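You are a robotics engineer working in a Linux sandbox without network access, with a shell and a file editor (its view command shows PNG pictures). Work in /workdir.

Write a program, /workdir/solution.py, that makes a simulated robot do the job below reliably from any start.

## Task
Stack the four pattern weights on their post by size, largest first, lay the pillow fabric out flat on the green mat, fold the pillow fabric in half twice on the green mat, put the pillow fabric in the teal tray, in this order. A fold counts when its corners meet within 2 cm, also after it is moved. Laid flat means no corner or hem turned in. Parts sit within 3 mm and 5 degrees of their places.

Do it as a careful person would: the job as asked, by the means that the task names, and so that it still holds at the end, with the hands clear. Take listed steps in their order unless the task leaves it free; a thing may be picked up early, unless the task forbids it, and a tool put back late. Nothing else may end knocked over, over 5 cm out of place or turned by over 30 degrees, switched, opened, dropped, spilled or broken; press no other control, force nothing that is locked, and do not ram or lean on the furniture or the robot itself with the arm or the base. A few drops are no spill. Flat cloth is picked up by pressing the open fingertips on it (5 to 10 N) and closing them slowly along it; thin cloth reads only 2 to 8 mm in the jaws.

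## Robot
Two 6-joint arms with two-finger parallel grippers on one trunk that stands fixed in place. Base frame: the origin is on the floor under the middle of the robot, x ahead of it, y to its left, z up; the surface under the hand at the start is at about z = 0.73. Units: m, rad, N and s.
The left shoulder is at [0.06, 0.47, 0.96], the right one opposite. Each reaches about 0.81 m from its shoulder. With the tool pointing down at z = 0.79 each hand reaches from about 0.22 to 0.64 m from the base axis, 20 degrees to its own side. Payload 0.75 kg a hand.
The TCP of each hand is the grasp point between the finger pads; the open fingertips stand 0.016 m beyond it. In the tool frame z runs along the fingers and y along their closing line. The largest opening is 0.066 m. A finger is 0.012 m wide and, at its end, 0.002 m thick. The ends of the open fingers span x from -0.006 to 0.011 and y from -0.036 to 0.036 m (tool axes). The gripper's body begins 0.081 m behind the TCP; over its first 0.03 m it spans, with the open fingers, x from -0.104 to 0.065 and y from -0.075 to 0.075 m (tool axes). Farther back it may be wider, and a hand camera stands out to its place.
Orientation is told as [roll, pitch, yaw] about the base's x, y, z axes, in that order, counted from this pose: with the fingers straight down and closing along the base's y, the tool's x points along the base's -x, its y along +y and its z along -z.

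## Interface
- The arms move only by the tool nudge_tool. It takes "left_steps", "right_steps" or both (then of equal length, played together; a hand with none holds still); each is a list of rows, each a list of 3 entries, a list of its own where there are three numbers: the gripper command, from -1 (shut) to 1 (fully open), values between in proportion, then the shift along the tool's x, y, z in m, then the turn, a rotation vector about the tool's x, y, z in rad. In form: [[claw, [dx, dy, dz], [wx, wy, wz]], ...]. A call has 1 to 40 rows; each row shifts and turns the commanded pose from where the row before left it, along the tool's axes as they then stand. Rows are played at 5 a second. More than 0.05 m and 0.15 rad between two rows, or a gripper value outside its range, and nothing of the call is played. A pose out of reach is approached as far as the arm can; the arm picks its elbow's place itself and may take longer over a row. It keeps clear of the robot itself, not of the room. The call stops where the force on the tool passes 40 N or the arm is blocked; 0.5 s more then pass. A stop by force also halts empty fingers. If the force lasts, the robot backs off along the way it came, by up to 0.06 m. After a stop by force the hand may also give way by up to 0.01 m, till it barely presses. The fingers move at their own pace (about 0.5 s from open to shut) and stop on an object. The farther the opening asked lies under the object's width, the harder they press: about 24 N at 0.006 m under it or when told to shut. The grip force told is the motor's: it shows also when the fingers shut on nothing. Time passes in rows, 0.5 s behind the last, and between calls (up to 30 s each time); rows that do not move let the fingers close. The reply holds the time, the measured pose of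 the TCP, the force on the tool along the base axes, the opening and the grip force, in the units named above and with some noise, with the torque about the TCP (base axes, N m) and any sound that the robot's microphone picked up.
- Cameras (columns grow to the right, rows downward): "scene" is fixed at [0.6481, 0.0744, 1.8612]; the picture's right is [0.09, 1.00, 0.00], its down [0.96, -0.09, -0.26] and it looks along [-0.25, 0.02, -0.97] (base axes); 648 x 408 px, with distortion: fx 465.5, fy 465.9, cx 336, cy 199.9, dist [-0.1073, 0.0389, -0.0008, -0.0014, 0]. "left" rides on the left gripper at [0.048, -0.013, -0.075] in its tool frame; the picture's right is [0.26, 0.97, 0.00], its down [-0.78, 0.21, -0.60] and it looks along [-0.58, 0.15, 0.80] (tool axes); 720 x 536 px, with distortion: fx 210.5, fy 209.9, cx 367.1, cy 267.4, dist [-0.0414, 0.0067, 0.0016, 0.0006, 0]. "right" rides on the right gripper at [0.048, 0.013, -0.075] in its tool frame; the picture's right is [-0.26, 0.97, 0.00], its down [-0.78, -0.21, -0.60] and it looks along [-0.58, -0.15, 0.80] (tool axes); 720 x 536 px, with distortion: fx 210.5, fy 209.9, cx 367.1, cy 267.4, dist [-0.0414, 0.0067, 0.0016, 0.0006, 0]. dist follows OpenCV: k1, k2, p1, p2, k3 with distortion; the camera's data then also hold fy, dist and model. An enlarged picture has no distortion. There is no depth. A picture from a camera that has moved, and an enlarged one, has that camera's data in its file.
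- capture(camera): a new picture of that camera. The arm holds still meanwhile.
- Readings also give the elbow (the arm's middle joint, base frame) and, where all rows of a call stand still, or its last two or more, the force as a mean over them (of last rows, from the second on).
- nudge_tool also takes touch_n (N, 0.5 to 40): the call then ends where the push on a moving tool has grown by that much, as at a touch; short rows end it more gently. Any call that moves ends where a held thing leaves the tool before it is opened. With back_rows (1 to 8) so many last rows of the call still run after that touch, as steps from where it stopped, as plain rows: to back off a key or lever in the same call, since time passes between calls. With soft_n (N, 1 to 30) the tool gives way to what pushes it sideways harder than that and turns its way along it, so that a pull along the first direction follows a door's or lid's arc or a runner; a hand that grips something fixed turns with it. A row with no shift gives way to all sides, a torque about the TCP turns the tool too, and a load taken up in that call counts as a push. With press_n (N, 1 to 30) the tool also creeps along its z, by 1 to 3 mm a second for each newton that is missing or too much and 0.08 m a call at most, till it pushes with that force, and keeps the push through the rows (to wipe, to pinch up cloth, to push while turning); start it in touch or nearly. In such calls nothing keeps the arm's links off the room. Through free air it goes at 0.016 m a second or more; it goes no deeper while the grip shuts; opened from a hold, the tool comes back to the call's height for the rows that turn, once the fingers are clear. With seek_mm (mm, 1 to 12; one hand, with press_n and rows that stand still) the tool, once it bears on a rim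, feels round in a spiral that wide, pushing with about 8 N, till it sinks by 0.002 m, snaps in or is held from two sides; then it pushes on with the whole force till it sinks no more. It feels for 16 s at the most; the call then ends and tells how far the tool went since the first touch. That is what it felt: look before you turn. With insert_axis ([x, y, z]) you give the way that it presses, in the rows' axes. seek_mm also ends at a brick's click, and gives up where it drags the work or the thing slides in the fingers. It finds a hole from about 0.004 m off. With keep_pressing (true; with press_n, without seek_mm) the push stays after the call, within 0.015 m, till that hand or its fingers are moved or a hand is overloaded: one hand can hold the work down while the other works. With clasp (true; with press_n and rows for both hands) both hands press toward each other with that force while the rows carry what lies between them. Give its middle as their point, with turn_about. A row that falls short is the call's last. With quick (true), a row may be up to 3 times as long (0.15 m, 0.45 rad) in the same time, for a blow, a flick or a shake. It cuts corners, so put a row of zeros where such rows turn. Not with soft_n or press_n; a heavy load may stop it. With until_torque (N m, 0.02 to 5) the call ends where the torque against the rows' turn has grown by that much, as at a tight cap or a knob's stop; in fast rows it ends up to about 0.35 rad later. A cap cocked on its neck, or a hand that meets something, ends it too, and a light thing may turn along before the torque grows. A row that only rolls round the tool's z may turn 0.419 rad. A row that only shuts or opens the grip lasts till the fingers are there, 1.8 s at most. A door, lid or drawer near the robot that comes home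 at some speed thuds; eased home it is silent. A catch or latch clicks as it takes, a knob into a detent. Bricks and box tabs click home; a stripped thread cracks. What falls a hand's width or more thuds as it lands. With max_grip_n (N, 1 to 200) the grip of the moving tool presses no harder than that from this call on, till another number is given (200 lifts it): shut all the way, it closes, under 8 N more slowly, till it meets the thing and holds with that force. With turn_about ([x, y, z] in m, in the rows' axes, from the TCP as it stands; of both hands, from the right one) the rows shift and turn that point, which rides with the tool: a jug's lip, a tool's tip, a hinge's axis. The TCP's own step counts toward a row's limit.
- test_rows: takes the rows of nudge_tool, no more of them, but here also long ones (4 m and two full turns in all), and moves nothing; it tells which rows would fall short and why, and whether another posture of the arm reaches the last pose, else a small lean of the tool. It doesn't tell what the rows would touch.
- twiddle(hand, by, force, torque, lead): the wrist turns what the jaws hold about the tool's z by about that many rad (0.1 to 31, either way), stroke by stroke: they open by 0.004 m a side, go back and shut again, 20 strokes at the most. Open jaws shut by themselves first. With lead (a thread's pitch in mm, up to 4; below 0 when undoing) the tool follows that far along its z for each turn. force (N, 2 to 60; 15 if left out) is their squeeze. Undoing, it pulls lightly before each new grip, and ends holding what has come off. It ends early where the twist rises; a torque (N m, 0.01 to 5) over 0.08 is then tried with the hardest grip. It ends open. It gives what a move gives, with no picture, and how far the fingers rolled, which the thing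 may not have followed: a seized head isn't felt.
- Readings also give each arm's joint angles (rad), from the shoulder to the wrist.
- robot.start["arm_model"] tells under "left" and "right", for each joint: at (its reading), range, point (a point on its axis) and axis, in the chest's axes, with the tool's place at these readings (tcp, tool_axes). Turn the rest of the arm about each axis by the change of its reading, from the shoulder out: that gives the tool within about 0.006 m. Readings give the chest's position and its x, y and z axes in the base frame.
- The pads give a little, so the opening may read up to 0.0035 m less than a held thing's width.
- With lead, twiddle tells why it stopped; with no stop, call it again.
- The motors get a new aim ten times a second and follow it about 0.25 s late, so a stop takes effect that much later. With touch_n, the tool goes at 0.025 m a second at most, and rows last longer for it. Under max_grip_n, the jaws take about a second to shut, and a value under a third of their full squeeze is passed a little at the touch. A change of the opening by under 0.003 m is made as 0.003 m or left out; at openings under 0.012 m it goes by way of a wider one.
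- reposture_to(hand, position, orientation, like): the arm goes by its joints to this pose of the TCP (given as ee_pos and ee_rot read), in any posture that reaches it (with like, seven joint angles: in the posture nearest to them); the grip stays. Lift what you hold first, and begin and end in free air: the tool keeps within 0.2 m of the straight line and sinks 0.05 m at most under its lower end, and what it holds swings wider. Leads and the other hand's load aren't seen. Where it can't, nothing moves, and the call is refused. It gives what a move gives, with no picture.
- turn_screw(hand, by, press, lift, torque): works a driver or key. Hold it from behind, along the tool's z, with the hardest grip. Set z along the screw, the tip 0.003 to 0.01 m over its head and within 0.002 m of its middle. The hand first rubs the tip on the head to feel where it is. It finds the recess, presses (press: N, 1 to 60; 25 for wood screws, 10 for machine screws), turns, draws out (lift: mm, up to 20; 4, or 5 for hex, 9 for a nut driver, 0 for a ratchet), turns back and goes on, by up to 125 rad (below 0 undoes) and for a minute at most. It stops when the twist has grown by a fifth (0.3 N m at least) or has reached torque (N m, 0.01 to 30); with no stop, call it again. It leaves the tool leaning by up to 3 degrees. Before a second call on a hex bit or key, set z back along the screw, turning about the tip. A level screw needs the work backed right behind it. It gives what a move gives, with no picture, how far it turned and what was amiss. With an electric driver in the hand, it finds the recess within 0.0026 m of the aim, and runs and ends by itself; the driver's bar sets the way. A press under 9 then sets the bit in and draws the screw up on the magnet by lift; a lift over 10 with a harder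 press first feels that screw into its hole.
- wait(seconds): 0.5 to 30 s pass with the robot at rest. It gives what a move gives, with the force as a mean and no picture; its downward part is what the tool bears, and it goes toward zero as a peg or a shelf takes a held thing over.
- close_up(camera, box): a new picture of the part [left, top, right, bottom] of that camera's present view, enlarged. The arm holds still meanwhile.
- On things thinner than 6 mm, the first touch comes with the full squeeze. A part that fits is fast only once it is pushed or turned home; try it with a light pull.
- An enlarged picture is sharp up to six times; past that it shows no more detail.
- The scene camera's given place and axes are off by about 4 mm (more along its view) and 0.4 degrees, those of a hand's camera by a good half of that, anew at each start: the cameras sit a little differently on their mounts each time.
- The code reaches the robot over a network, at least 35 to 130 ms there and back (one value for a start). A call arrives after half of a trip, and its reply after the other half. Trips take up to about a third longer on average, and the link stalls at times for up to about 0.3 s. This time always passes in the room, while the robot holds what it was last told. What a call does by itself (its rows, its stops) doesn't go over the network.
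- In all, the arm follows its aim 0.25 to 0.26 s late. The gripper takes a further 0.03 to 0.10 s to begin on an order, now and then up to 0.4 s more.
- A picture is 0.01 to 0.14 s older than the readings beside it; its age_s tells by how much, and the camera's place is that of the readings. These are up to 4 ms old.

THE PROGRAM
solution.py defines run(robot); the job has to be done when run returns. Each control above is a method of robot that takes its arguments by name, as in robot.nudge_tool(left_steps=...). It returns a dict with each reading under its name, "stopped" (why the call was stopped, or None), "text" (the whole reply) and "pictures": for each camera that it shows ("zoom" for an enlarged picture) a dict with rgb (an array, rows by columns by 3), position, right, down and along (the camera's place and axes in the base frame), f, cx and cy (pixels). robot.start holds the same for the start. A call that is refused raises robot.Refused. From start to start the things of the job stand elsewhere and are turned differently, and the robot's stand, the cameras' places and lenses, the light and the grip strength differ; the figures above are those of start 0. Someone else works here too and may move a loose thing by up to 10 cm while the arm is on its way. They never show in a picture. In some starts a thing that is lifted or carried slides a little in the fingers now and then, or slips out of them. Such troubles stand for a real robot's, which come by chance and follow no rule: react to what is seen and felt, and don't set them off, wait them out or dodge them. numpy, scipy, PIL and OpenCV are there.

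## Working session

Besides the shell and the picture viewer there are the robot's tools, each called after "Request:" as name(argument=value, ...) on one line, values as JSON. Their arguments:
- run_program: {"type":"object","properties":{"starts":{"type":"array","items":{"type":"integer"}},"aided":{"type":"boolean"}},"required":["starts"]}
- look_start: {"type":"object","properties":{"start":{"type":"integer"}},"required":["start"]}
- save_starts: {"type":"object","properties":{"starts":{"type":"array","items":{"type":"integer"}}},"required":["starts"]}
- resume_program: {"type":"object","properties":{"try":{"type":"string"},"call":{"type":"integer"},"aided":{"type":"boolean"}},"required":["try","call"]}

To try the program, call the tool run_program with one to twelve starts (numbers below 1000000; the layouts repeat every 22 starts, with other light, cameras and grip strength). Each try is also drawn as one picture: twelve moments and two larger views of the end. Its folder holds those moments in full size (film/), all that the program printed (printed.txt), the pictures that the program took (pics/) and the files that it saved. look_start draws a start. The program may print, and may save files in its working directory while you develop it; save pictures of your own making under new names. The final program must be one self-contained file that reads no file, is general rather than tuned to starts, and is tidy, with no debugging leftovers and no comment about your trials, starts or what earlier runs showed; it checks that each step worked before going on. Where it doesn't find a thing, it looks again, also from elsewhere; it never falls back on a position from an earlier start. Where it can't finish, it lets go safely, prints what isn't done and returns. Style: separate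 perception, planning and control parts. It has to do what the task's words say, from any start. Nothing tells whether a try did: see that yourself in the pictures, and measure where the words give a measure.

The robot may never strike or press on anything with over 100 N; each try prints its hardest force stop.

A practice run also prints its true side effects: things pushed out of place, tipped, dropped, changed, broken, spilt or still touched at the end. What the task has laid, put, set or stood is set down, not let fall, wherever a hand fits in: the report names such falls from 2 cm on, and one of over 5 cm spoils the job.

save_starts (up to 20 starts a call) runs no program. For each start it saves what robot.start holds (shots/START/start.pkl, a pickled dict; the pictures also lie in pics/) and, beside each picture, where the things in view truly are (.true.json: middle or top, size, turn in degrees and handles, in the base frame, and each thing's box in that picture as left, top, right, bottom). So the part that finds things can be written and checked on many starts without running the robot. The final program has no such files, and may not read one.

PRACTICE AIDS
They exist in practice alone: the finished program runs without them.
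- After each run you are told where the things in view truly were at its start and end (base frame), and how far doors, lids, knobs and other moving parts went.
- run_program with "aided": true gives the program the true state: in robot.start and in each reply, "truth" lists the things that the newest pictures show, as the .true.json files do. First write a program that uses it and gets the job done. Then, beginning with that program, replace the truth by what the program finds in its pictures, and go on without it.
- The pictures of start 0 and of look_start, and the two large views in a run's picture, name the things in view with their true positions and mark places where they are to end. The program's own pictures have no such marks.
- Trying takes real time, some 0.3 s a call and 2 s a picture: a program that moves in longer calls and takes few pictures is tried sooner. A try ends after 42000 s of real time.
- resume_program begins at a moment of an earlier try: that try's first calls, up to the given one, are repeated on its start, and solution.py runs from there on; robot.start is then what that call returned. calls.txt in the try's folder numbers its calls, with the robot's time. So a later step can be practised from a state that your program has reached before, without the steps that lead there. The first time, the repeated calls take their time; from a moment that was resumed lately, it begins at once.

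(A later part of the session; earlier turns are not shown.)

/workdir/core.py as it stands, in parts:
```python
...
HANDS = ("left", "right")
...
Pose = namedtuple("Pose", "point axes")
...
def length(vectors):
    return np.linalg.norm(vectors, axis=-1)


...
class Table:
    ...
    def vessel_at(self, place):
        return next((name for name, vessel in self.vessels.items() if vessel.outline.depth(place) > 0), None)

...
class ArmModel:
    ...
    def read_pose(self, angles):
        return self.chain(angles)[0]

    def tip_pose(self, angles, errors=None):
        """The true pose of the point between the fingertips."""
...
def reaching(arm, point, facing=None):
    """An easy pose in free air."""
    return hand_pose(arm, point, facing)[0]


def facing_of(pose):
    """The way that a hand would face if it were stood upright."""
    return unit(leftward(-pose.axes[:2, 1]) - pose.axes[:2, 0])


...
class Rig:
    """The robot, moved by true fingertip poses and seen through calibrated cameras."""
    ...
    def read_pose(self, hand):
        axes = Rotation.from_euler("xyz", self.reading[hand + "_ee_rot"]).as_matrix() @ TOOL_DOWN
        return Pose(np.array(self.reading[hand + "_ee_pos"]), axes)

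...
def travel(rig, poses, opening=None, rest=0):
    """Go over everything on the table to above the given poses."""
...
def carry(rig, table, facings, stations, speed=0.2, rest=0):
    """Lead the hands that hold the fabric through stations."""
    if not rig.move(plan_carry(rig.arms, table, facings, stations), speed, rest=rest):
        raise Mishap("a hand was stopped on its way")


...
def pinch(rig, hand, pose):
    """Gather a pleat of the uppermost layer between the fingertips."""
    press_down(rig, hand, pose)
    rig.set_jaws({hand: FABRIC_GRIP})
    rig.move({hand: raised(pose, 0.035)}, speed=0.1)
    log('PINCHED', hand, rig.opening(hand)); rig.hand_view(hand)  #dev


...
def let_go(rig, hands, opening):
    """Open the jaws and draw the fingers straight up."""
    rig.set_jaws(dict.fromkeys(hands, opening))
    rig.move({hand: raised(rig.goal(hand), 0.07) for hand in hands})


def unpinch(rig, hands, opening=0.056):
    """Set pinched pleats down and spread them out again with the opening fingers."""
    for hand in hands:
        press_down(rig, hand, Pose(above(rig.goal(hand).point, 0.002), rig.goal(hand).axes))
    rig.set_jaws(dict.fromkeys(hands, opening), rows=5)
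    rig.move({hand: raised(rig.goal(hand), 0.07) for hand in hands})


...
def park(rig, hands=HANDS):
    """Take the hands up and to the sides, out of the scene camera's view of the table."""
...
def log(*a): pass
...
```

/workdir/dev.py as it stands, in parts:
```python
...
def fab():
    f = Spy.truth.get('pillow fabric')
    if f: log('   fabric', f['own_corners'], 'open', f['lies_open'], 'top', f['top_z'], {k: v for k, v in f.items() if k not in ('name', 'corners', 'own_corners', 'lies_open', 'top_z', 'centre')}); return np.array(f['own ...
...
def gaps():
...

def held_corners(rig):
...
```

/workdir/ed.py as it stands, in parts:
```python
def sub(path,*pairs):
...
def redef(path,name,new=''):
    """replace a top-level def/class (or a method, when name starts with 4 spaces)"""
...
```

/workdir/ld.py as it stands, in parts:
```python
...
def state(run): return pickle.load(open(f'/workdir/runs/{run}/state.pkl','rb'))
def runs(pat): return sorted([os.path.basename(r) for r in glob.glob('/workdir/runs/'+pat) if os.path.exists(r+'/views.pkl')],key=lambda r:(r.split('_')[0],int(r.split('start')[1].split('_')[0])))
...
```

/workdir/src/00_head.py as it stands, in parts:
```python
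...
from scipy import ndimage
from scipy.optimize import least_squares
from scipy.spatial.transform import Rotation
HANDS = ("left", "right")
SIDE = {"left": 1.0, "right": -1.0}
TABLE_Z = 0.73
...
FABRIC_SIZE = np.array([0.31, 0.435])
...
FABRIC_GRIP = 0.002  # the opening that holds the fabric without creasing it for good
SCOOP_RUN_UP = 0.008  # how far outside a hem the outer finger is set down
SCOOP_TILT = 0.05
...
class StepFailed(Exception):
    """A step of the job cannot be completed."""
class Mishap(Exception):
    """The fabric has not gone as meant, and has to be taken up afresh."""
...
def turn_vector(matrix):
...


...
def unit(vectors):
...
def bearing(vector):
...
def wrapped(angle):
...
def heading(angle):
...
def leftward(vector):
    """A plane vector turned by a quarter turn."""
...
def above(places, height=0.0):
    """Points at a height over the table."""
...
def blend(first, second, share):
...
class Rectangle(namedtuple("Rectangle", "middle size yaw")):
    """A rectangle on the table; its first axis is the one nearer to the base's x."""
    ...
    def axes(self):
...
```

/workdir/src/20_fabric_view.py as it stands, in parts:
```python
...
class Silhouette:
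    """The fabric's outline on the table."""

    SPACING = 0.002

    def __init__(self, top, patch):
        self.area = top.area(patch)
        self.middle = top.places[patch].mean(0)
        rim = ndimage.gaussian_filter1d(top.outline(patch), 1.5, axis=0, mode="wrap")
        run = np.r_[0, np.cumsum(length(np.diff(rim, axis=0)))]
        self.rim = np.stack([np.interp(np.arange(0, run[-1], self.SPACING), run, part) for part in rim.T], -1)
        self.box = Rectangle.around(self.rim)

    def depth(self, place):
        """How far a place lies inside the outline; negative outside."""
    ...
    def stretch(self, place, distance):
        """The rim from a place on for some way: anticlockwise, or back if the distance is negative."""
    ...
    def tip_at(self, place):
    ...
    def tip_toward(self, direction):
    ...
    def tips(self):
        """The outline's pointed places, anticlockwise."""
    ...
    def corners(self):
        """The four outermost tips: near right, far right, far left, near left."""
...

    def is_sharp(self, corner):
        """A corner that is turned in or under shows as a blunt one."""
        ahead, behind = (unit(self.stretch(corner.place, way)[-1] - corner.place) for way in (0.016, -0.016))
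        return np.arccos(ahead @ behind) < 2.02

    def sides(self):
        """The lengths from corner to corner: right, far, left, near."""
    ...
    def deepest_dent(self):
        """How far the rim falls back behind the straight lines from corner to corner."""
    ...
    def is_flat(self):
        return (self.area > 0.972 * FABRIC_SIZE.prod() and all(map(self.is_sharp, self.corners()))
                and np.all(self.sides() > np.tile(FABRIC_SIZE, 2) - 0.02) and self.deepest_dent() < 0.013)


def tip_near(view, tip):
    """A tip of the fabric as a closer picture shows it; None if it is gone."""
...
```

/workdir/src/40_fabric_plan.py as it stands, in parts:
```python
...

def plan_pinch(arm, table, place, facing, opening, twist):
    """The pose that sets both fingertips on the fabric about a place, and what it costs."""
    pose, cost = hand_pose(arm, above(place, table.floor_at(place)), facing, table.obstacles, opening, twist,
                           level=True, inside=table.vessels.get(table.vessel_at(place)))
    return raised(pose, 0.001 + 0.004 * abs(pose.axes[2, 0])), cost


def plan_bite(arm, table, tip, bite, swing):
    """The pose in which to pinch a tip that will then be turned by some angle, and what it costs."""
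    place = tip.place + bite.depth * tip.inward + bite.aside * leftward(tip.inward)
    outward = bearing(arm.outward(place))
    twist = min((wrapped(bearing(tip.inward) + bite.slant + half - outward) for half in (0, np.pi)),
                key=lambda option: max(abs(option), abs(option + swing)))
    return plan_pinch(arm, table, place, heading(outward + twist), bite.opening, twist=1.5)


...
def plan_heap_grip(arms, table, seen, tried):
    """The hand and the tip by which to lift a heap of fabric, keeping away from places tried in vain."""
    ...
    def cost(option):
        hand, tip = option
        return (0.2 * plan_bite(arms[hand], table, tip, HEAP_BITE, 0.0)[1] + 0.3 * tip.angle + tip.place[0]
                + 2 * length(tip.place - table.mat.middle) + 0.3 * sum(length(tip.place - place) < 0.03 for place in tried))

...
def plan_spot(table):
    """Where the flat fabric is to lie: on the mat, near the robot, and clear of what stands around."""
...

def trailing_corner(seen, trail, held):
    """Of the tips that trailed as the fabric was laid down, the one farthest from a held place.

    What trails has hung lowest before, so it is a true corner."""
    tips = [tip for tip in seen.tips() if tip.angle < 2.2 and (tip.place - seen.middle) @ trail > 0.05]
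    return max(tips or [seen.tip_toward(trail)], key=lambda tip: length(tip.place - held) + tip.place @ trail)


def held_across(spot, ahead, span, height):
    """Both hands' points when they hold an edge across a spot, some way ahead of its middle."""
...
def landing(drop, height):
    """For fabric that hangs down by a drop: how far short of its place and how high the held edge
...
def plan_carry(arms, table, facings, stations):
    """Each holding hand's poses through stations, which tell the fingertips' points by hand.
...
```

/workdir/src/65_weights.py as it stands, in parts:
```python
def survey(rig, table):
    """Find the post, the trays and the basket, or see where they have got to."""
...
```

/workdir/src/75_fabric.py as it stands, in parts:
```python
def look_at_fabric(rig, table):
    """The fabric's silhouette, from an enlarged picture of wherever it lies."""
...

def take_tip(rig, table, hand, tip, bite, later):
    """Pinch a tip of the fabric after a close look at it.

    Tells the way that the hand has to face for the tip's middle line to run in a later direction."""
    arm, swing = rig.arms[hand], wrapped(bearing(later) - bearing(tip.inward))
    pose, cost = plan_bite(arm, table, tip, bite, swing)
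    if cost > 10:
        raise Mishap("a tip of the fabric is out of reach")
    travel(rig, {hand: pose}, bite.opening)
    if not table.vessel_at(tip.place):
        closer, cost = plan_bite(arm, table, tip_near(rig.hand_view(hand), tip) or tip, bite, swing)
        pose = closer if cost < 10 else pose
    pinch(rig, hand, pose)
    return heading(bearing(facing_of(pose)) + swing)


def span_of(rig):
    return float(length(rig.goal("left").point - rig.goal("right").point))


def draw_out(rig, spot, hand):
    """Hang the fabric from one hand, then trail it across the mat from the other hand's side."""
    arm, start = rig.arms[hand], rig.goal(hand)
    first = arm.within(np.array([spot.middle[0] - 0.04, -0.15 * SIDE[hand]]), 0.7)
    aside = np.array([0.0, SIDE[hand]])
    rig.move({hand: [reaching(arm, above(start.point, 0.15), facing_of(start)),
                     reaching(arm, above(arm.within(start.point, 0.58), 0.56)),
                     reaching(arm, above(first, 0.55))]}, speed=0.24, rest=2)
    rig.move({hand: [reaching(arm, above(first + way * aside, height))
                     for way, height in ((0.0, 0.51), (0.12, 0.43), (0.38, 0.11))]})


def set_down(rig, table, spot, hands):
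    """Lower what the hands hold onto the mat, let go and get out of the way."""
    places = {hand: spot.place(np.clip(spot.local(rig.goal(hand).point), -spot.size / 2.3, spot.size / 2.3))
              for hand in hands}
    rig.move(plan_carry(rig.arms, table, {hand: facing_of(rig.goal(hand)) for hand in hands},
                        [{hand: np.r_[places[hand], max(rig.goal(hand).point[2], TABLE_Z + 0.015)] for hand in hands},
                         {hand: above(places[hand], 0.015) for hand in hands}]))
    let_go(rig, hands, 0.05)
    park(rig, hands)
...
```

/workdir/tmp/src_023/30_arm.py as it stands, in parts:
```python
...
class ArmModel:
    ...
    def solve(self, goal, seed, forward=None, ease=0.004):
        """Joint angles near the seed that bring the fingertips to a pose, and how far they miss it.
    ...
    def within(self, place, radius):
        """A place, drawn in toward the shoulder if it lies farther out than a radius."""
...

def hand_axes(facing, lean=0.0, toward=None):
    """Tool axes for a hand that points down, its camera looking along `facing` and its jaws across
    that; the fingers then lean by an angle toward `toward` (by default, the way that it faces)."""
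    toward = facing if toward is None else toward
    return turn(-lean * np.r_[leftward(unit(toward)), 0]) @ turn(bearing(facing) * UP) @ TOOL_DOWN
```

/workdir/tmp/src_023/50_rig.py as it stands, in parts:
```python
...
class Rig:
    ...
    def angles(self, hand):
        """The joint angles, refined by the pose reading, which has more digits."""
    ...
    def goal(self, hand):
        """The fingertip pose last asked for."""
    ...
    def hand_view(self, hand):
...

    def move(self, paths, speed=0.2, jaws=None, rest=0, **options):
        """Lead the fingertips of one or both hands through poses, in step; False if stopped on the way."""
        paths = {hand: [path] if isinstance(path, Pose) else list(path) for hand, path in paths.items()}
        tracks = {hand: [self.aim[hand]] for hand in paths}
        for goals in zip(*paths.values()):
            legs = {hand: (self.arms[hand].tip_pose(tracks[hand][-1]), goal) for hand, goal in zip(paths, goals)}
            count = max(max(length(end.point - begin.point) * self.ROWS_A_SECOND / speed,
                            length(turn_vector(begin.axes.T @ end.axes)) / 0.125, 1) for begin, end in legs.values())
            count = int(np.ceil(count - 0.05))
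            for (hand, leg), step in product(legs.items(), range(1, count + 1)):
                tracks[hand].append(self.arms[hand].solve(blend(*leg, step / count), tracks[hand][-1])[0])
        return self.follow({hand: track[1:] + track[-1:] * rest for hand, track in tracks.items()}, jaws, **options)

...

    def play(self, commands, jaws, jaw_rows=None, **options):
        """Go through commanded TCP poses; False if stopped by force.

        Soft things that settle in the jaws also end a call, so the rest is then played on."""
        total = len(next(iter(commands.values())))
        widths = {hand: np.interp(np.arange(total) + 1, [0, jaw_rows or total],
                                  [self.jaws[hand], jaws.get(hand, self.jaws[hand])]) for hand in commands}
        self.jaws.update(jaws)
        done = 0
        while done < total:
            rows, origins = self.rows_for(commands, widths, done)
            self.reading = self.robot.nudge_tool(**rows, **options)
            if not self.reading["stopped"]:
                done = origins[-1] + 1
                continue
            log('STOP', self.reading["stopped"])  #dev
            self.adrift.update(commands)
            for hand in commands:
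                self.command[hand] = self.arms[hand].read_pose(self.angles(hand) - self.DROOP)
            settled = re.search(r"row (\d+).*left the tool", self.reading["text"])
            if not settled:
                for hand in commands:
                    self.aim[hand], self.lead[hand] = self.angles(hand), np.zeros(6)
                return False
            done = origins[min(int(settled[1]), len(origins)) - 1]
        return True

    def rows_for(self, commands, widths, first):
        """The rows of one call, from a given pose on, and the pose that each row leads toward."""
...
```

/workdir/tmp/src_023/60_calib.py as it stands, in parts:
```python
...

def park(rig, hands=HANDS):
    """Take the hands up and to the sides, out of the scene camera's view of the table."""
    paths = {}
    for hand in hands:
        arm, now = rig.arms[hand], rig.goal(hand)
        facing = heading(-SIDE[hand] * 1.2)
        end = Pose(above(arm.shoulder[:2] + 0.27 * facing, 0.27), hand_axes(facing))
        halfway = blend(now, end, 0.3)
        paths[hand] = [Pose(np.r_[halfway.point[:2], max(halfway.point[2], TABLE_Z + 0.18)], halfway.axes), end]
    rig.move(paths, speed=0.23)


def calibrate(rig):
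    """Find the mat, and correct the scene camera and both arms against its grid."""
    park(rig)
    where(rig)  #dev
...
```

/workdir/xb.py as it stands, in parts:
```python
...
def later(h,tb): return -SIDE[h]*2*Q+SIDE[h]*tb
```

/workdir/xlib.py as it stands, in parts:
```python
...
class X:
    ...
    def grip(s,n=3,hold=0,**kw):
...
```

```bash
cd /workdir && cat > tmp/trk.py <<'E'
import sys; sys.path.insert(0,'/workdir')
from ld import *
import core
def rig_at(r,n):
    d=state(r); st=d['start']
    for p in st['pictures'].values(): p['rgb']=np.zeros(p['rgb'],np.uint8)
    class R: start=st
    rig=Rig(R); rig.__dict__.update(pickle.loads(d['states'][n])); rig.command={h:Pose(*p) for h,p in rig.command.items()}
    for h in HANDS: rig.arms[h].errors=d['errors'][h]
    return rig
if __name__=='__main__':
    rig=rig_at('024_start8',291); print(rig.arms['right'].limits)
    def follow(tracks,jaws=None,**k):
        for q in tracks['right']: print(q.round(2),rig.arms['right'].tip_pose(q).point.round(3))
    rig.follow=follow; park(rig)
    # drift of the hand against its aim, in free air
    for r in runs('024*'):
        S=state(r); rig=rig_at(r,40); out=[]
        for n in sorted(S['states'])[40:260:6]:
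            d=pickle.loads(S['states'][n]); rig.reading=d['reading']
            out.append('/'.join(str(int(1000*length(rig.arms[h].read_pose(d['aim'][h]).point-rig.read_pose(h).point))) for h in HANDS))
        print(r,*out)
E
python3 tmp/trk.py
```

```text
[[-3.0293 -1.7901  0.45   -3.0293 -1.8076 -3.0293]
 [ 3.0293  1.1967  3.0817  3.0293  2.1741  3.0293]]
[0.95 0.96 0.82 0.02 0.86 0.73] [0.454 0.089 0.835]
[0.95 0.8  1.03 0.04 0.85 0.63] [0.43  0.064 0.86 ]
[0.96 0.66 1.18 0.06 0.88 0.55] [0.406 0.039 0.885]
[0.96 0.54 1.29 0.07 0.93 0.47] [0.382 0.014 0.91 ]
[0.97 0.43 1.43 0.08 0.95 0.38] [ 0.354 -0.015  0.921]
[0.99 0.32 1.55 0.08 0.99 0.3 ] [ 0.326 -0.044  0.933]
[1.   0.21 1.66 0.07 1.04 0.23] [ 0.298 -0.073  0.944]
[1.03 0.11 1.75 0.07 1.1  0.17] [ 0.27  -0.102  0.955]
[1.06 0.01 1.83 0.05 1.17 0.11] [ 0.242 -0.131  0.966]
[ 1.1  -0.09  1.9   0.04  1.25  0.07] [ 0.214 -0.16   0.978]
[ 1.15 -0.19  1.97  0.02  1.34  0.03] [ 0.186 -0.189  0.989]
[ 1.21 -0.28  2.02  0.01  1.43  0.  ] [ 0.158 -0.218  1.   ]
024_start0 2/0 13/1 1/1 3/4 3/14 4/3 3/4 10/2 3/10 2/16 4/15 5/0 3/0 0/0 2/4 3/16 2/5 4/7 2/7 2/7 11/15 0/2 1/4 2/1 11/4 6/1 3/6 4/11 4/4 3/7 10/6 1/2 6/2 8/2 5/5 3/20 1/2
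024_start1 0/2 11/3 2/7 3/3 97/8 87/2 98/4 458/393 481/240 316/239 315/412 315/446 315/276 315/388 315/418 315/263 315/134 315/404 315/402 315/290 315/132 315/413 315/444 315/273 315/389 315/419 315/262 315/133 315/419 315/413 315/288 315/136 315/413 315/444 315/274 315/303 315/333
024_start2 1/1 4/1 2/2 1/2 5/3 2/3 3/3 2/3 4/3 1/3 4/3 10/3 4/3 4/3 7/3 4/3 6/2 5/14 4/1 1/4 16/2 2/1 5/3 23/29 5/3 7/3 8/4 6/8 8/15 4/2 4/5 17/5 2/1 3/7 3/6 2/3 3/1
024_start3 2/1 14/3 5/8 6/15 5/4 1/5 1/4 1/7 2/13 1/2 1/4 1/3 6/6 14/2 3/1 5/2 1/5 7/3 4/4 10/4 0/3 1/3 2/3 5/3 1/6 3/3 6/8 2/5 2/11 5/5 2/7 3/7 2/6 3/13 4/5 5/7 12/6
024_start4 2/4 2/5 2/5 3/5 3/6 8/6 4/4 5/11 2/4 6/2 12/3 0/3 3/2 5/8 4/5 4/3 4/9 4/0 13/2 6/6 5/5 6/8 3/4 4/2 13/3 10/5 1/6 10/7 2/7 4/2 3/13 2/3 4/5 12/4 3/6 2/14 2/13
024_start5 1/4 4/4 457/5 3/5 2/5 4/5 0/5 1/3 5/16 3/3 17/4 1/3 4/0 1/15 2/4 5/3 10/3 3/7 4/16 0/46 4/27 2/26 3/6 4/19 14/52 1/30 1/4 1/2 1/8 8/3 12/5 6/2 7/2 8/8 2/7 4/5 8/8
024_start7 2/4 7/3 2/4 2/2 5/15 1/0 3/3 7/3 8/7 435/433 2/4 3/2 4/4 2/6 16/2 6/9 7/14 96/4 95/5 87/6 97/2 96/1 96/5 110/4 100/5 102/4 453/1 303/2 303/2 303/2 502/4 512/5 532/6 290/6 290/5 290/3 394/4
024_start8 1/3 4/3 2/3 3/2 3/12 2/1 2/3 3/1 4/6 5/13 2/1 0/4 3/1 9/2 13/7 2/1 2/5 4/3 2/1 1/1 2/2 1/2 4/1 0/2 1/2 3/1 4/1 4/4 0/5 2/1 2/2 3/5 3/3 4/4 3/11 1/3 1/6
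024_start10 2/4 3/4 4/5 1/5 4/5 2/6 4/1 302/15 5/9 13/9 9/9 4/15 4/14 2/10 7/10 17/10 1/15 3/13 3/11 3/10 13/15 4/13 6/12 2/11 3/7 3/12 6/9 5/9 22/12 4/13 5/17 2/10 1/9 37/0 6/2 6/3 6/4
024_start13 2/4 7/3 7/3 8/13 3/12 5/3 8/5 2/6 3/3 5/7 3/7 3/6 3/12 3/2 4/3 2/3 2/2 3/3 84/38 63/3 63/4 56/3 419/9 316/10 498/11 491/11 496/11 301/12 303/11 612/3 590/4 599/5 605/1 284/2 284/6 284/2 285/5
024_start16 1/1 4/1 2/2 4/2 22/31 2/3 3/6 10/2 4/5 6/9 1/6 1/1 2/2 2/2 1/3 15/2 3/1 5/3 1/16 1/4 12/6 4/3 2/4 1/5 2/6 4/2 5/15 3/3 1/4 16/6 4/5 5/3 0/13 1/1 2/1 2/3 4/5
024_start18 2/3 11/3 2/6 3/2 6/25 10/3 14/4 0/4 1/1 4/11 1/1 2/5 2/11 4/5 11/6 5/4 3/8 3/14 2/6 2/4 10/2 9/3 3/4 6/5 2/8 3/9 4/5 4/3 6/2 4/3 2/1 4/8 5/1 5/5 6/9 3/3 5/4
```

```bash
cd /workdir && cp -r src tmp/src_024 && cat src/15_things.py && sed -n 1,120p src/10_view.py
```

```text
class EdgeMap(TopView):
    """A map in which outlines are sought: each place tells how clearly, and which way, an edge runs there."""

    def __init__(self, view, middle, spread, size, step, height):
        super().__init__(view, middle, spread + size / 2 + 4 * step, step, height)
        light = np.log(cv2.GaussianBlur(np.float32(self.rgb), (0, 0), 1.2) + 25)
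        along_x, along_y = np.gradient(light, axis=(0, 1))
        doubled = ((along_x + 1j * along_y) ** 2).sum(-1)
        self.edges = doubled / (np.abs(doubled) + 0.04 * np.sqrt(np.abs(doubled)) + 1e-4)
        self.edges[ndimage.binary_dilation(self.rgb.max(-1) == 0, iterations=4)] = 0
        self.sought = length(self.places - np.asarray(middle)[:2]) <= spread

    def match(self, outline, normals):
        """The place about which an outline fits best, and how well, from 0 to 1."""
        cells = np.round(outline / self.step).astype(int)
        half = np.abs(cells).max()
        stencil = np.zeros((2 * half + 1, 2 * half + 1), complex)
        np.add.at(stencil, tuple((cells + half).T), np.exp(2j * normals) / len(normals))
        scores = sum(cv2.filter2D(np.float32(part(self.edges)), -1, np.float32(part(stencil)))
                     for part in (np.real, np.imag))
        best = np.unravel_index(np.argmax(scores * self.sought), scores.shape)
        around = tuple(slice(max(index - 2, 0), index + 3) for index in best)
        weights = np.maximum(scores[around] - 0.9 * scores[best], 1e-9)
        return np.average(self.places[around].reshape(-1, 2), axis=0, weights=weights.ravel()), float(scores[best])


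def find_disc(view, near, spread, diameters, height, step=0.001):
    """The middle of level, concentric circles near a place, and how well they show."""
    angles = np.tile(np.linspace(0, 2 * np.pi, 720, endpoint=False), len(diameters))
    outline = heading(angles) * np.repeat(diameters, 720)[:, None] / 2
    return EdgeMap(view, near, spread, max(diameters), step, height).match(outline, angles)


def find_rim(view, near, spread, size, height):
    """The rim of a tray or basket near a place, and how well it shows."""
    edges = EdgeMap(view, near, spread, length(size), 0.002, height)
    run = np.linspace(-0.43, 0.43, 100)
    sides = np.concatenate([np.c_[np.full_like(run, side), run] for side in (-0.5, 0.5)])
    outline, normals = np.r_[sides, sides[:, ::-1]] * size, np.repeat([0, np.pi / 2], len(sides))

    def best_of(yaws):
        return max((edges.match(outline @ turn(yaw * UP)[:2, :2].T, normals + yaw) + (yaw,) for yaw in yaws),
                   key=lambda fit: fit[1])

    middle, score, yaw = best_of(best_of(np.arange(-0.78, 0.78, 0.03))[2] + np.arange(-0.02, 0.021, 0.01))
    return Rectangle(middle, np.array(size), yaw), score


def teal_patch(view):
    """The middle of the largest teal thing on the table."""
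    top = TopView(view, (0.5, 0.0), 0.75, 0.003, 0.02)
    hue, saturation, value = hue_saturation_value(top.rgb)
    patches = top.patches(top.closed((hue > 176) & (hue < 215) & (saturation > 0.22) & (value > 0.15), 0.01), 0.004)
    return Rectangle.around(top.outline(max(patches, key=np.sum))).middle if patches else None


def find_weight(view, diameter, near, spread, foot, step=0.0007):
    """The middle of a weight that lies at a height over the table, and how well it shows."""
    return find_disc(view, near, spread, [diameter, diameter, WEIGHT_HOLE], foot + WEIGHT_THICKNESS, step)


def find_post(view, near, spread, step=0.0005, least_score=0.45):
    middle, score = find_disc(view, near, spread, [POST_BASE_DIAMETER], POST_BASE_HEIGHT, step)
    log('post', middle, round(score, 2), off_truth('weight post', middle))  #dev
    return middle if score > least_score else None


Obstacle = namedtuple("Obstacle", "outline height")
Vessel = namedtuple("Vessel", "rim_size wall height floor")
VESSELS = {"teal tray": Vessel((0.197, 0.257), 0.003, 0.04, 0.004),
           "basket": Vessel((0.215, 0.195), 0.005, 0.06, 0.005),
           "weight tray": Vessel((0.17, 0.15), 0.01, 0.012, 0.007)}


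class Table:
    """Where things were last seen."""

    def __init__(self, mat):
        self.mat = mat
        self.post = None
        self.weights = {}
        self.vessels = {}

    @property
    def obstacles(self):
        post = [Obstacle(Rectangle(self.post, np.full(2, width), 0.0), height)
                for width, height in ((0.95 * POST_BASE_DIAMETER, POST_BASE_HEIGHT), (0.05, POST_HEIGHT))]
        return list(self.vessels.values()) + post

    def vessel_at(self, place):
        return next((name for name, vessel in self.vessels.items() if vessel.outline.depth(place) > 0), None)

    def floor_at(self, place):
        name = self.vessel_at(place)
        return VESSELS[name].floor if name else 0.0

    def see_post(self, view):
        near, spread = (self.mat.middle, 0.55) if self.post is None else (self.post, 0.2)
        seen = find_post(view, near, spread, 0.002)
        self.post = self.post if seen is None else seen

    def see_vessel(self, view, name, near, spread=0.12):
        kind = VESSELS[name]
        rim, score = find_rim(view, near, spread, kind.rim_size, kind.height)
        log(name, rim.middle, round(score, 2), off_truth(name, rim.middle))  #dev
        if score > 0.4:
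            self.vessels[name] = Obstacle(rim.grown(kind.wall / 2), kind.height)
        return score > 0.4

    def see_weight(self, view, diameter, near, spread, step=0.0007):
        """Look for a loose weight, in its tray or on the table."""
        middle, score = find_weight(view, diameter, near, spread, self.floor_at(near), step)
        middle, score = find_weight(view, diameter, middle, 0.015, self.floor_at(middle), step)
        log('weight', diameter, middle, round(score, 2), off_truth(diameter, middle))  #dev
        if score > 0.66:
            self.weights[diameter] = middle
        return score > 0.66


# ====================================================================== perception

class View:
    """A picture with the pose and the lens of its camera."""

    def __init__(self, picture):
        self.rgb = np.ascontiguousarray(picture["rgb"], np.uint8)
        axes = np.array([picture["right"], picture["down"], picture["along"]]).T
        self.pose = Pose(np.array(picture["position"], float), turn(turn_vector(axes)))
        self.focal = np.array([picture["f"], picture.get("fy", picture["f"])], float)
        self.centre = np.array([picture["cx"], picture["cy"]], float)
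        self.distortion = np.array(picture.get("dist", np.zeros(5)), float)

    @property
    def size(self):
        return np.array(self.rgb.shape[1::-1])

    def pixels(self, points):
        """Where points show in the picture; far outside it for those out of view."""
        local = (np.asarray(points) - self.pose.point) @ self.pose.axes
        x, y = np.moveaxis(np.clip(local[..., :2] / np.maximum(local[..., 2:], 1e-4), -4, 4), -1, 0)
        k1, k2, p1, p2, k3 = self.distortion
        r = x * x + y * y
        gain = 1 + r * (k1 + r * (k2 + r * k3))
        bent = [x * gain + 2 * p1 * x * y + p2 * (r + 2 * x * x),
                y * gain + 2 * p2 * x * y + p1 * (r + 2 * y * y)]
        return self.centre + self.focal * np.stack(bent, -1)

    def rays(self, pixels):
        lens = np.array([[self.focal[0], 0, self.centre[0]], [0, self.focal[1], self.centre[1]], [0, 0, 1]])
        flat = cv2.undistortPointsIter(np.asarray(pixels, float).reshape(-1, 1, 2), lens, self.distortion,
                                       None, None, (cv2.TERM_CRITERIA_COUNT, 25, 0)).reshape(-1, 2)
        return unit(np.c_[flat, np.ones(len(flat))] @ self.pose.axes.T)

    def box_around(self, points):
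        """The part of the picture that holds these points: left, top, right, bottom."""
        pixels = self.pixels(points)
        low = np.clip(np.floor(pixels.min(0)), 0, self.size - 16)
        high = np.clip(np.ceil(pixels.max(0)), low + 16, self.size)
        return [int(value) for value in (*low, *high)]

    def sample(self, points, image=None):
        """Colours (or another image's values) at a two-way array of points; zero out of view."""
        pixels = np.float32(np.clip(self.pixels(points), -9, 9999))
        return cv2.remap(self.rgb if image is None else image, pixels[..., 0], pixels[..., 1], cv2.INTER_LINEAR)


def hit_level(origin, rays, height=0.0):
    """Where rays meet the level plane at a height over the table."""
    return origin[:2] + rays[:, :2] * ((TABLE_Z + height - origin[2]) / rays[:, 2:])


class TopView:
    """A picture redrawn as a square map of a level plane: rows run along x, columns along y."""

    def __init__(self, view, middle, reach, step, height=0.0):
        self.step = step
        self.origin = np.asarray(middle)[:2] - reach
        count = int(round(2 * reach / step)) + 1
        self.places = self.origin + step * np.moveaxis(np.mgrid[:count, :count], 0, -1)
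        self.rgb = view.sample(above(self.places, height))

    def disc(self, diameter):
        width = 2 * int(round(diameter / self.step / 2)) + 1
        return cv2.getStructuringElement(cv2.MORPH_ELLIPSE, (width, width))

    def opened(self, mask, diameter):
        return cv2.morphologyEx(np.uint8(mask), cv2.MORPH_OPEN, self.disc(diameter)) > 0

    def closed(self, mask, diameter):
        return cv2.morphologyEx(np.uint8(mask), cv2.MORPH_CLOSE, self.disc(diameter)) > 0

    def area(self, mask):
        return np.count_nonzero(mask) * self.step ** 2

    def patches(self, mask, least_area):
        """The mask's connected parts with their holes filled, largest first."""
        labels, _ = ndimage.label(mask)
        areas = np.bincount(labels.ravel())[1:] * self.step ** 2
        return [ndimage.binary_fill_holes(labels == k + 1) for k in np.argsort(-areas) if areas[k] >= least_area]

    def outline(self, mask):
        """Places along the rim of a patch, anticlockwise."""
        rims, _ = cv2.findContours(np.uint8(mask), cv2.RETR_EXTERNAL, cv2.CHAIN_APPROX_NONE)
        return self.origin + self.step * max(rims, key=len)[:, 0, ::-1]


def hue_saturation_value(rgb):
    """Hue in degrees; saturation and value from 0 to 1."""
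    return cv2.split(cv2.cvtColor(cv2.GaussianBlur(np.float32(rgb) / 255, (0, 0), 1.0), cv2.COLOR_RGB2HSV))


def mat_coloured(rgb):
    hue, saturation, value = hue_saturation_value(rgb)
    return (hue > 100) & (hue < 172) & (saturation > 0.1) & (value > 0.14)


def wood_coloured(rgb):
    hue, saturation, value = hue_saturation_value(rgb)
    return (hue > 24) & (hue < 65) & (saturation > 0.08) & (value > 0.45)


def find_mat(view):
    top = TopView(view, (0.5, 0.0), 0.6, 0.002)
    for patch in top.patches(top.opened(top.closed(mat_coloured(top.rgb), 0.006), 0.02), 0.1):
        seen = Rectangle.around(top.outline(patch))
        if np.abs(seen.size - MAT_SIZE).max() < 0.03:
            return seen._replace(size=MAT_SIZE)
    return None


def grid_line_pixels(rgb):
    """Pixels on the middles of the mat's pale lines, and the lines' directions there."""
    on_mat = cv2.morphologyEx(np.uint8(mat_coloured(rgb)), cv2.MORPH_CLOSE, np.ones((3, 3)))
    on_mat = cv2.erode(on_mat, np.ones((9, 9))) > 0
    light = cv2.GaussianBlur(np.log(np.float32(rgb).mean(2) + 10), (0, 0), 1.3)
    dy, dx = np.gradient(light)
    (dxy, dxx), dyy = np.gradient(dx), np.gradient(dy, axis=0)
    crest = np.maximum(np.hypot((dxx - dyy) / 2, dxy) - (dxx + dyy) / 2, 1e-9) * on_mat + 1e-9
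    if on_mat.sum() < 2000:
```

```bash
cd /workdir && cat > tmp/p1.py <<'E'
import sys; sys.path.insert(0,'/workdir')
from ed import *
redef('src/50_rig.py','    move','''
    def move(self, paths, speed=0.2, jaws=None, rest=0, **options):
        """Lead the fingertips of one or both hands through poses, in step; False if stopped on the way."""
        arms = [self.arms[hand] for hand in paths]
        rows = [np.array([self.aim[hand] for hand in paths])]
        for goals in zip(*([path] if isinstance(path, Pose) else path for path in paths.values())):
            rows.extend(plan_leg(arms, rows[-1], goals, speed / self.ROWS_A_SECOND))
        return self.follow(dict(zip(paths, np.swapaxes(rows[1:] + rows[-1:] * rest, 0, 1))), jaws, **options)
''')
sub('src/30_arm.py','def hand_axes(','''def plan_leg(arms, angles, goals, stride):
    """Rows of joint angles that lead arms straight to their goals, in step.

    The rows lie closer together where the big joints would turn too fast to keep up with each other."""
    legs = [(arm.tip_pose(start), goal) for arm, start, goal in zip(arms, angles, goals)]
    count = max(max(length(end.point - begin.point) / stride, length(turn_vector(begin.axes.T @ end.axes)) / 0.125, 1)
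                for begin, end in legs)
    rows = [angles]
    for share in np.linspace(0, 1, int(count + 1.95))[1:]:
        rows.append([arm.solve(blend(*leg, share), seed)[0] for arm, leg, seed in zip(arms, legs, rows[-1])])
    clock = np.r_[0, np.cumsum(np.maximum(np.abs(np.diff(rows, axis=0))[..., :3].max((1, 2)) / 0.14, 1))]
    return interp1d(clock, rows, axis=0)(np.linspace(0, clock[-1], int(clock[-1] + 1.8))[1:])


def hand_axes(''')
sub('src/00_head.py','from scipy.optimize','from scipy.interpolate import interp1d\nfrom scipy.optimize')
redef('src/50_rig.py','    play','''
    def play(self, commands, jaws, jaw_rows=None, **options):
        """Go through commanded TCP poses; False if stopped by force or by the end of the reach.

        Soft things that settle in the jaws also end a call, so the rest is then played on."""
        total = len(next(iter(commands.values())))
        widths = {hand: np.interp(np.arange(total) + 1, [0, jaw_rows or total],
                                  [self.jaws[hand], jaws.get(hand, self.jaws[hand])]) for hand in commands}
        self.jaws.update(jaws)
        done = 0
        while done < total:
            rows, origins = self.rows_for(commands, widths, done)
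            self.reading = self.robot.nudge_tool(**rows, **options)
            if not self.reading["stopped"] and "out of reach" not in self.reading["text"]:
                done = origins[-1] + 1
                continue
            log('STOP', self.reading["stopped"])  #dev
            self.adrift.update(HANDS)
            settled = re.search(r"row (\\d+).*left the tool", self.reading["text"])
            for hand in commands if settled else HANDS:
                self.command[hand] = self.arms[hand].read_pose(self.angles(hand) - self.DROOP)
            if not settled:
                for hand in HANDS:
                    self.aim[hand], self.lead[hand] = self.angles(hand), np.zeros(6)
                return False
            done = origins[min(int(settled[1]), len(origins)) - 1]
        return True
''')
redef('src/60_calib.py','park','''
def park(rig, hands=HANDS):
    """Take the hands up and to the sides, out of the scene camera's view of the table."""
    for _ in range(3):
        paths = {}
        for hand in hands:
            arm, now = rig.arms[hand], rig.goal(hand)
            facing = heading(-SIDE[hand] * 1.2)
            end = Pose(above(arm.shoulder[:2] + 0.27 * facing, 0.27), hand_axes(facing))
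            halfway = blend(now, end, 0.3)
            paths[hand] = [Pose(np.r_[halfway.point[:2], max(halfway.point[2], TABLE_Z + 0.18)], halfway.axes), end]
        if rig.move(paths, speed=0.23):
            return
    raise StepFailed("an arm is held up")
''')
s=open('/workdir/src/40_fabric_plan.py').read()
s='''# How far inside the rim the fingertips are set down, how wide they open, and the angle from a tip's
# middle line to the pleat that they raise.
Bite = namedtuple("Bite", "margin opening slant")
HEAP_BITE = Bite(0.018, 0.04, 0.0)
TIP_BITE = Bite(0.009, 0.048, np.pi / 2)


def hem_bite(hand, way):
    """The bite that gathers the end of a hem which both hands will hold, and will lay down going ahead (1) or back (-1)."""
    return Bite(0.01, 0.048, -way * SIDE[hand] * np.pi / 4)


'''+s[s.index('def plan_pinch'):]
open('/workdir/src/40_fabric_plan.py','w').write(s)
redef('src/40_fabric_plan.py','plan_bite','''
def plan_bite(arm, table, tip, bite, swing=0.0):
    """The pose in which to pinch a tip that will then be turned by some angle, and what it costs."""
    edges = heading(bearing(tip.inward) + np.array([-np.pi / 4, np.pi / 4]))
    outward = bearing(arm.outward(tip.place))
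    facing = heading(outward + min((wrapped(bearing(tip.inward) + bite.slant + half - outward) for half in (0, np.pi)),
                                   key=lambda twist: max(1.3 * abs(twist), abs(twist + swing))))
    for freedom in (1.5, 0.2):
        place = tip.place + (bite.margin + bite.opening / 2 * np.abs(edges @ leftward(facing))) @ edges
        pose, cost = plan_pinch(arm, table, place, facing, bite.opening, freedom)
        facing = facing_of(pose)
    return pose, cost
''')
sub('src/40_fabric_plan.py','HEAP_BITE, 0.0)[1]','HEAP_BITE)[1]')
redef('src/40_fabric_plan.py','trailing_corner','''
def next_corner(arm, table, seen, held):
    """The corner that shares a short hem with the one held at a place, if it lies open and within an arm's reach."""
    for tip in sorted(seen.tips(), key=lambda tip: tip.angle):
        hem = held - tip.place
        if (abs(length(hem) + 0.055 - FABRIC_SIZE[0]) < 0.05 and 1.0 < tip.angle < 2.1 and tip.place[0] > held[0] + 0.1
                and unit(hem) @ tip.inward > 0.4 and plan_bite(arm, table, tip, TIP_BITE)[1] < 10):
            return tip
    return None


def farthest_tip(seen, held):
    return seen.tip_at(seen.rim[np.argmax(length(seen.rim - held[:2]))])
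''')
open('/workdir/src/75_fabric.py','w').write(open('/workdir/tmp/src_024/75_fabric.py').read().split('def take_tip')[0]+'''def take_tip(rig, table, hand, tip, bite, later):
    """Pinch a tip of the fabric after a close look at it; its middle line is to run in another direction later.

    Tells the angle from that line to the way that the hand faces."""
    arm, swing = rig.arms[hand], wrapped(bearing(later) - bearing(tip.inward))
    pose, cost = plan_bite(arm, table, tip, bite, swing)
    if cost > 10:
        raise Mishap("a tip of the fabric is out of reach")
    if not travel(rig, {hand: pose}, bite.opening):
        raise Mishap("a hand was stopped on its way")
    if not table.vessel_at(tip.place):
        closer, cost = plan_bite(arm, table, tip_near(rig.hand_view(hand), tip) or tip, bite, swing)
        log('closer', (1000 * (closer.point - pose.point)).round(), round(cost, 2))  #dev
        pose = closer if cost < 10 else pose
    pinch(rig, hand, pose)
    return bearing(facing_of(pose)) - bearing(tip.inward)


def span_of(rig):
    return float(length(rig.goal("left").point - rig.goal("right").point))


def hang_from(rig, hand, place):
    """Lift the fabric clear of everything by one hand, and bring it over a place."""
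    arm, start = rig.arms[hand], rig.goal(hand)
    rig.move({hand: [reaching(arm, np.maximum(start.point, above(start.point, 0.15)), facing_of(start)),
                     reaching(arm, above(arm.within(start.point, 0.58), 0.56)),
                     reaching(arm, above(arm.within(place, 0.7), 0.55))]}, speed=0.24, rest=2)


def trail(rig, hand, stations):
    """Trail the fabric from the other hand's side across the mat; stations tell the way gone and the height."""
    hang_from(rig, hand, np.array([0.42, -0.15 * SIDE[hand]]))
    first = rig.goal(hand).point[:2]
    rig.move({hand: [reaching(rig.arms[hand], above(first + (0.0, SIDE[hand] * way), height)) for way, height in stations]})


def set_down(rig, table):
    """Lay whatever fabric the hands hold on the mat, and let go of it."""
    hands = [hand for hand in HANDS if rig.jaws[hand] <= FABRIC_GRIP]
    if len(hands) == 2:
        stations = [held_across(table.mat, -0.05, np.clip(span_of(rig), 0.22, 0.34), height) for height in (0.2, 0.02)]
        rig.move(plan_carry(rig.arms, table, {hand: facing_of(rig.goal(hand)) for hand in HANDS}, stations))
    elif hands:
        park(rig, [OTHER[hands[0]]])
        trail(rig, hands[0], [(0.0, 0.42), (0.3, 0.1), (0.32, 0.02)])
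    if hands:
        let_go(rig, hands, 0.05)


def hold_out(rig, table, spot, skews, way, stations):
    """Carry the held edge of the fabric through stations, as it is to be laid down going ahead (1) or back (-1)."""
    ahead, across = spot.axes.T
    facings = {hand: heading(bearing(-way * ahead - SIDE[hand] * across) + skews[hand]) for hand in HANDS}
    carry(rig, table, facings, [held_across(spot, *station) for station in stations])
    fab(); log('NOTE', round(span_of(rig), 2))  #dev


def take_short_hem(rig, table, spot, hand, tip):
    """From a heap, get both ends of a short hem into the hands.

    What trails behind hanging fabric is a corner; held by that and the old grip, the fabric shows the next corners.
    Tells the skew of each grip, and which hand took hold last."""
    ahead, across = np.eye(2)
    skews = {hand: take_tip(rig, table, hand, tip, HEAP_BITE, tip.inward)}
    trail(rig, hand, [(0.0, 0.51), (0.15, 0.43), (0.44, 0.18)])
    seen = look_at_fabric(rig, table)
    for _ in range(3):
        held, hand = rig.goal(hand).point, OTHER[hand]
        tip = farthest_tip(seen, held)
        if seen.depth(held) < -0.2 or not 0.24 < length(above(tip.place) - held) < length(FABRIC_SIZE):
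            raise Mishap("the fabric does not trail from the hand")
        skews[hand] = take_tip(rig, table, hand, tip, TIP_BITE, -SIDE[hand] * across)
        span = np.clip(length(above(tip.place) - held) - 0.005, 0.25, 0.38)
        # The fabric is laid out toward the side of the hand that lets go, for that hand to reach the next corner.
        lane = Rectangle(np.array([0.325, np.clip(-0.06 * SIDE[hand], *(spot.middle[1] + np.array([-0.07, 0.07])))]), None, 0.0)
        hold_out(rig, table, lane, skews, 0, [(0.12, span - 0.03, 0.2), (0.14, span, 0.36)]
                 + [(short, span, height) for short, height in landing(0.26, 0.04)])
        let_go(rig, [OTHER[hand]], 0.04)
        park(rig, [OTHER[hand]])
        seen = look_at_fabric(rig, table)
        log('NOTE', held_corners(rig))  #dev
        corner = next_corner(rig.arms[OTHER[hand]], table, seen, rig.goal(hand).point[:2])
        if corner and seen.depth(rig.goal(hand).point) > -0.15:
            hand = OTHER[hand]
            skews[hand] = take_tip(rig, table, hand, corner, hem_bite(hand, -1), ahead - SIDE[hand] * across)
            return skews, hand
    raise Mishap("the fabric shows no corner")


def unfurl(rig, table, spot, hand, tip):
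    """Open a heap out: hung by a short hem it falls open, and by a long one it can be laid on its spot."""
    ahead, across = np.eye(2)
    skews, keeper = take_short_hem(rig, table, spot, hand, tip)
    mover, span = OTHER[keeper], FABRIC_SIZE[0] - 0.07
    lane = Rectangle(np.array([0.3, 0.05 * SIDE[mover]]), None, 0.0)
    carry(rig, table, {hand: facing_of(rig.goal(hand)) for hand in HANDS},
          [{hand: above(rig.goal(hand).point, 0.12) for hand in HANDS}])
    hold_out(rig, table, lane, skews, 1, [(way, span, height) for way, height in (
        (0.08, 0.46), (0.0, 0.46), (0.0, 0.425), (0.12, 0.33), (0.31, 0.14))])
    carry(rig, table, {mover: facing_of(rig.goal(mover))}, [{mover: above(rig.goal(mover).point, 0.05)}])
    let_go(rig, [mover], 0.04)
    park(rig, [mover])
    corner = look_at_fabric(rig, table).tip_toward(SIDE[keeper] * 0.6 * across - ahead)
    log('NOTE', held_corners(rig), round(length(above(corner.place) - rig.goal(keeper).point), 2))  #dev
    if abs(length(above(corner.place) - rig.goal(keeper).point) + 0.09 - FABRIC_SIZE[1]) > 0.08:
        raise Mishap("the fabric has not fallen open")
    skews[mover] = take_tip(rig, table, mover, corner, hem_bite(mover, -1), ahead - SIDE[mover] * across)
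    lay_out(rig, table, spot, skews, -1)


def lay_out(rig, table, spot, skews, way):
    """Hang the fabric up by the long hem in the hands, and lay it on its spot going ahead (1) or back (-1)."""
    carry(rig, table, {hand: facing_of(rig.goal(hand)) for hand in HANDS},
          [{hand: above(rig.goal(hand).point, 0.14) for hand in HANDS}])
    hold_out(rig, table, spot, skews, way, [(0.0, HEM_SPAN - 0.005, 0.37)]
             + [(way * (0.14 - short), HEM_SPAN, height) for short, height in landing(0.3, 0.006)])
    unpinch(rig, HANDS)


def take_hem(rig, table, spot, seen, way):
    """Take the far (1) or the near (-1) hem by both its ends; tells the skew of each grip."""
    ahead, across = spot.axes.T
    skews = {}
    for hand, corner in seen.hem(way).items():
        skews[hand] = take_tip(rig, table, hand, corner, hem_bite(hand, way), -way * ahead - SIDE[hand] * across)
        if len(skews) == 1:
            slack = rig.goal(hand)
            rig.move({hand: Pose(slack.point - 0.03 * SIDE[hand] * np.r_[across, 0], slack.axes)})
    return skews


def spread_out(rig, table, tried):
    """Get the fabric to lie flat on the mat, from whatever state it is in; tells its silhouette."""
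    way = 1
    for _ in range(8):
        park(rig)
        survey(rig, table)
        seen, spot = look_at_fabric(rig, table), plan_spot(table)
        gaps(); log('NOTE', [round(np.degrees(seen.bluntness(c))) for c in seen.corners()], round(1000 * seen.deepest_dent()), round(1000 * table.mat.depth(seen.rim).min()))  #dev
        if seen.is_flat() and table.mat.depth(seen.rim).min() > -0.003:
            return seen
        if seen.area > 0.09 and max(seen.sides()[1::2]) > 0.36:
            way = min((-1, 1), key=lambda option: seen.disorder(option) + 0.1 * option + 0.15 * (option == way))
            log('NOTE relay', way)  #dev
            lay_out(rig, table, spot, take_hem(rig, table, spot, seen, way), way)
        else:
            hand, tip = plan_heap_grip(rig.arms, table, seen, tried)
            tried.append(tip.place)
            unfurl(rig, table, spot, hand, tip)
    raise Mishap("the fabric does not lie flat")


''')
sub('src/00_head.py','SIDE = {','OTHER = {"left": "right", "right": "left"}\nSIDE = {','SCOOP_RUN_UP =','HEM_SPAN = 0.35  # between two hands that hold a long hem taut by its gathered ends\nSCOOP_RUN_UP =')
redef('src/20_fabric_view.py','    is_sharp','''
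    def hem(self, way):
        """The corners of the far (1) or the near (-1) hem, by the hand on their side."""
        return dict(zip(("right", "left"), self.corners()[1:3] if way > 0 else self.corners()[::3]))

    def bluntness(self, corner):
        """The angle at a corner's very end: it is wide where the corner is turned in or under."""
        ahead, behind = (unit(self.stretch(corner.place, way)[-1] - corner.place) for way in (0.016, -0.016))
        return float(np.arccos(ahead @ behind))

    def disorder(self, way):
        """Zero for a far (1) or near (-1) hem that lies at full length with open corners, and more the worse it lies."""
        right, left = self.hem(way).values()
        return (max(self.bluntness(right), self.bluntness(left), self.OPEN_CORNER) - self.OPEN_CORNER
                + 10 * max(FABRIC_SIZE[1] - 0.02 - length(left.place - right.place), 0))
''')
sub('src/20_fabric_view.py','    SPACING = 0.002\n','    SPACING = 0.002\n    OPEN_CORNER = 2.02  # the widest angle that an open corner shows\n','all(map(self.is_sharp, self.corners()))','max(map(self.bluntness, self.corners())) < self.OPEN_CORNER')
sub('src/75_fabric.py','seen.disorder(option) + 0.1 * option + 0.15 * (option == way)','seen.disorder(option) + 0.05 * (option == way)')
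E
python3 tmp/p1.py && grep -n -A16 "^def survey" src/65_weights.py
```

```text
1:def survey(rig, table):
2-    """Find the post, the trays and the basket, or see where they have got to."""
3-    for _ in range(3):
4-        view = rig.scene_view()
5-        table.see_post(view)
6-        guesses = {name: (vessel.outline.middle, 0.12) for name, vessel in table.vessels.items()}
7-        if len(guesses) < len(VESSELS):
8-            fabric = fabric_extent(view)
9-            guesses = {"teal tray": (teal_patch(view), 0.08), "basket": (fabric and fabric.middle, 0.08),
10-                       "weight tray": (table.post, 0.35)}
11-        for name, (near, spread) in guesses.items():
12-            if near is not None:
13-                table.see_vessel(view, name, near, spread)
14-        if table.post is not None and len(table.vessels) == len(VESSELS):
15-            return
16-    raise StepFailed("the post, the trays and the basket are not all to be seen")
17-
```

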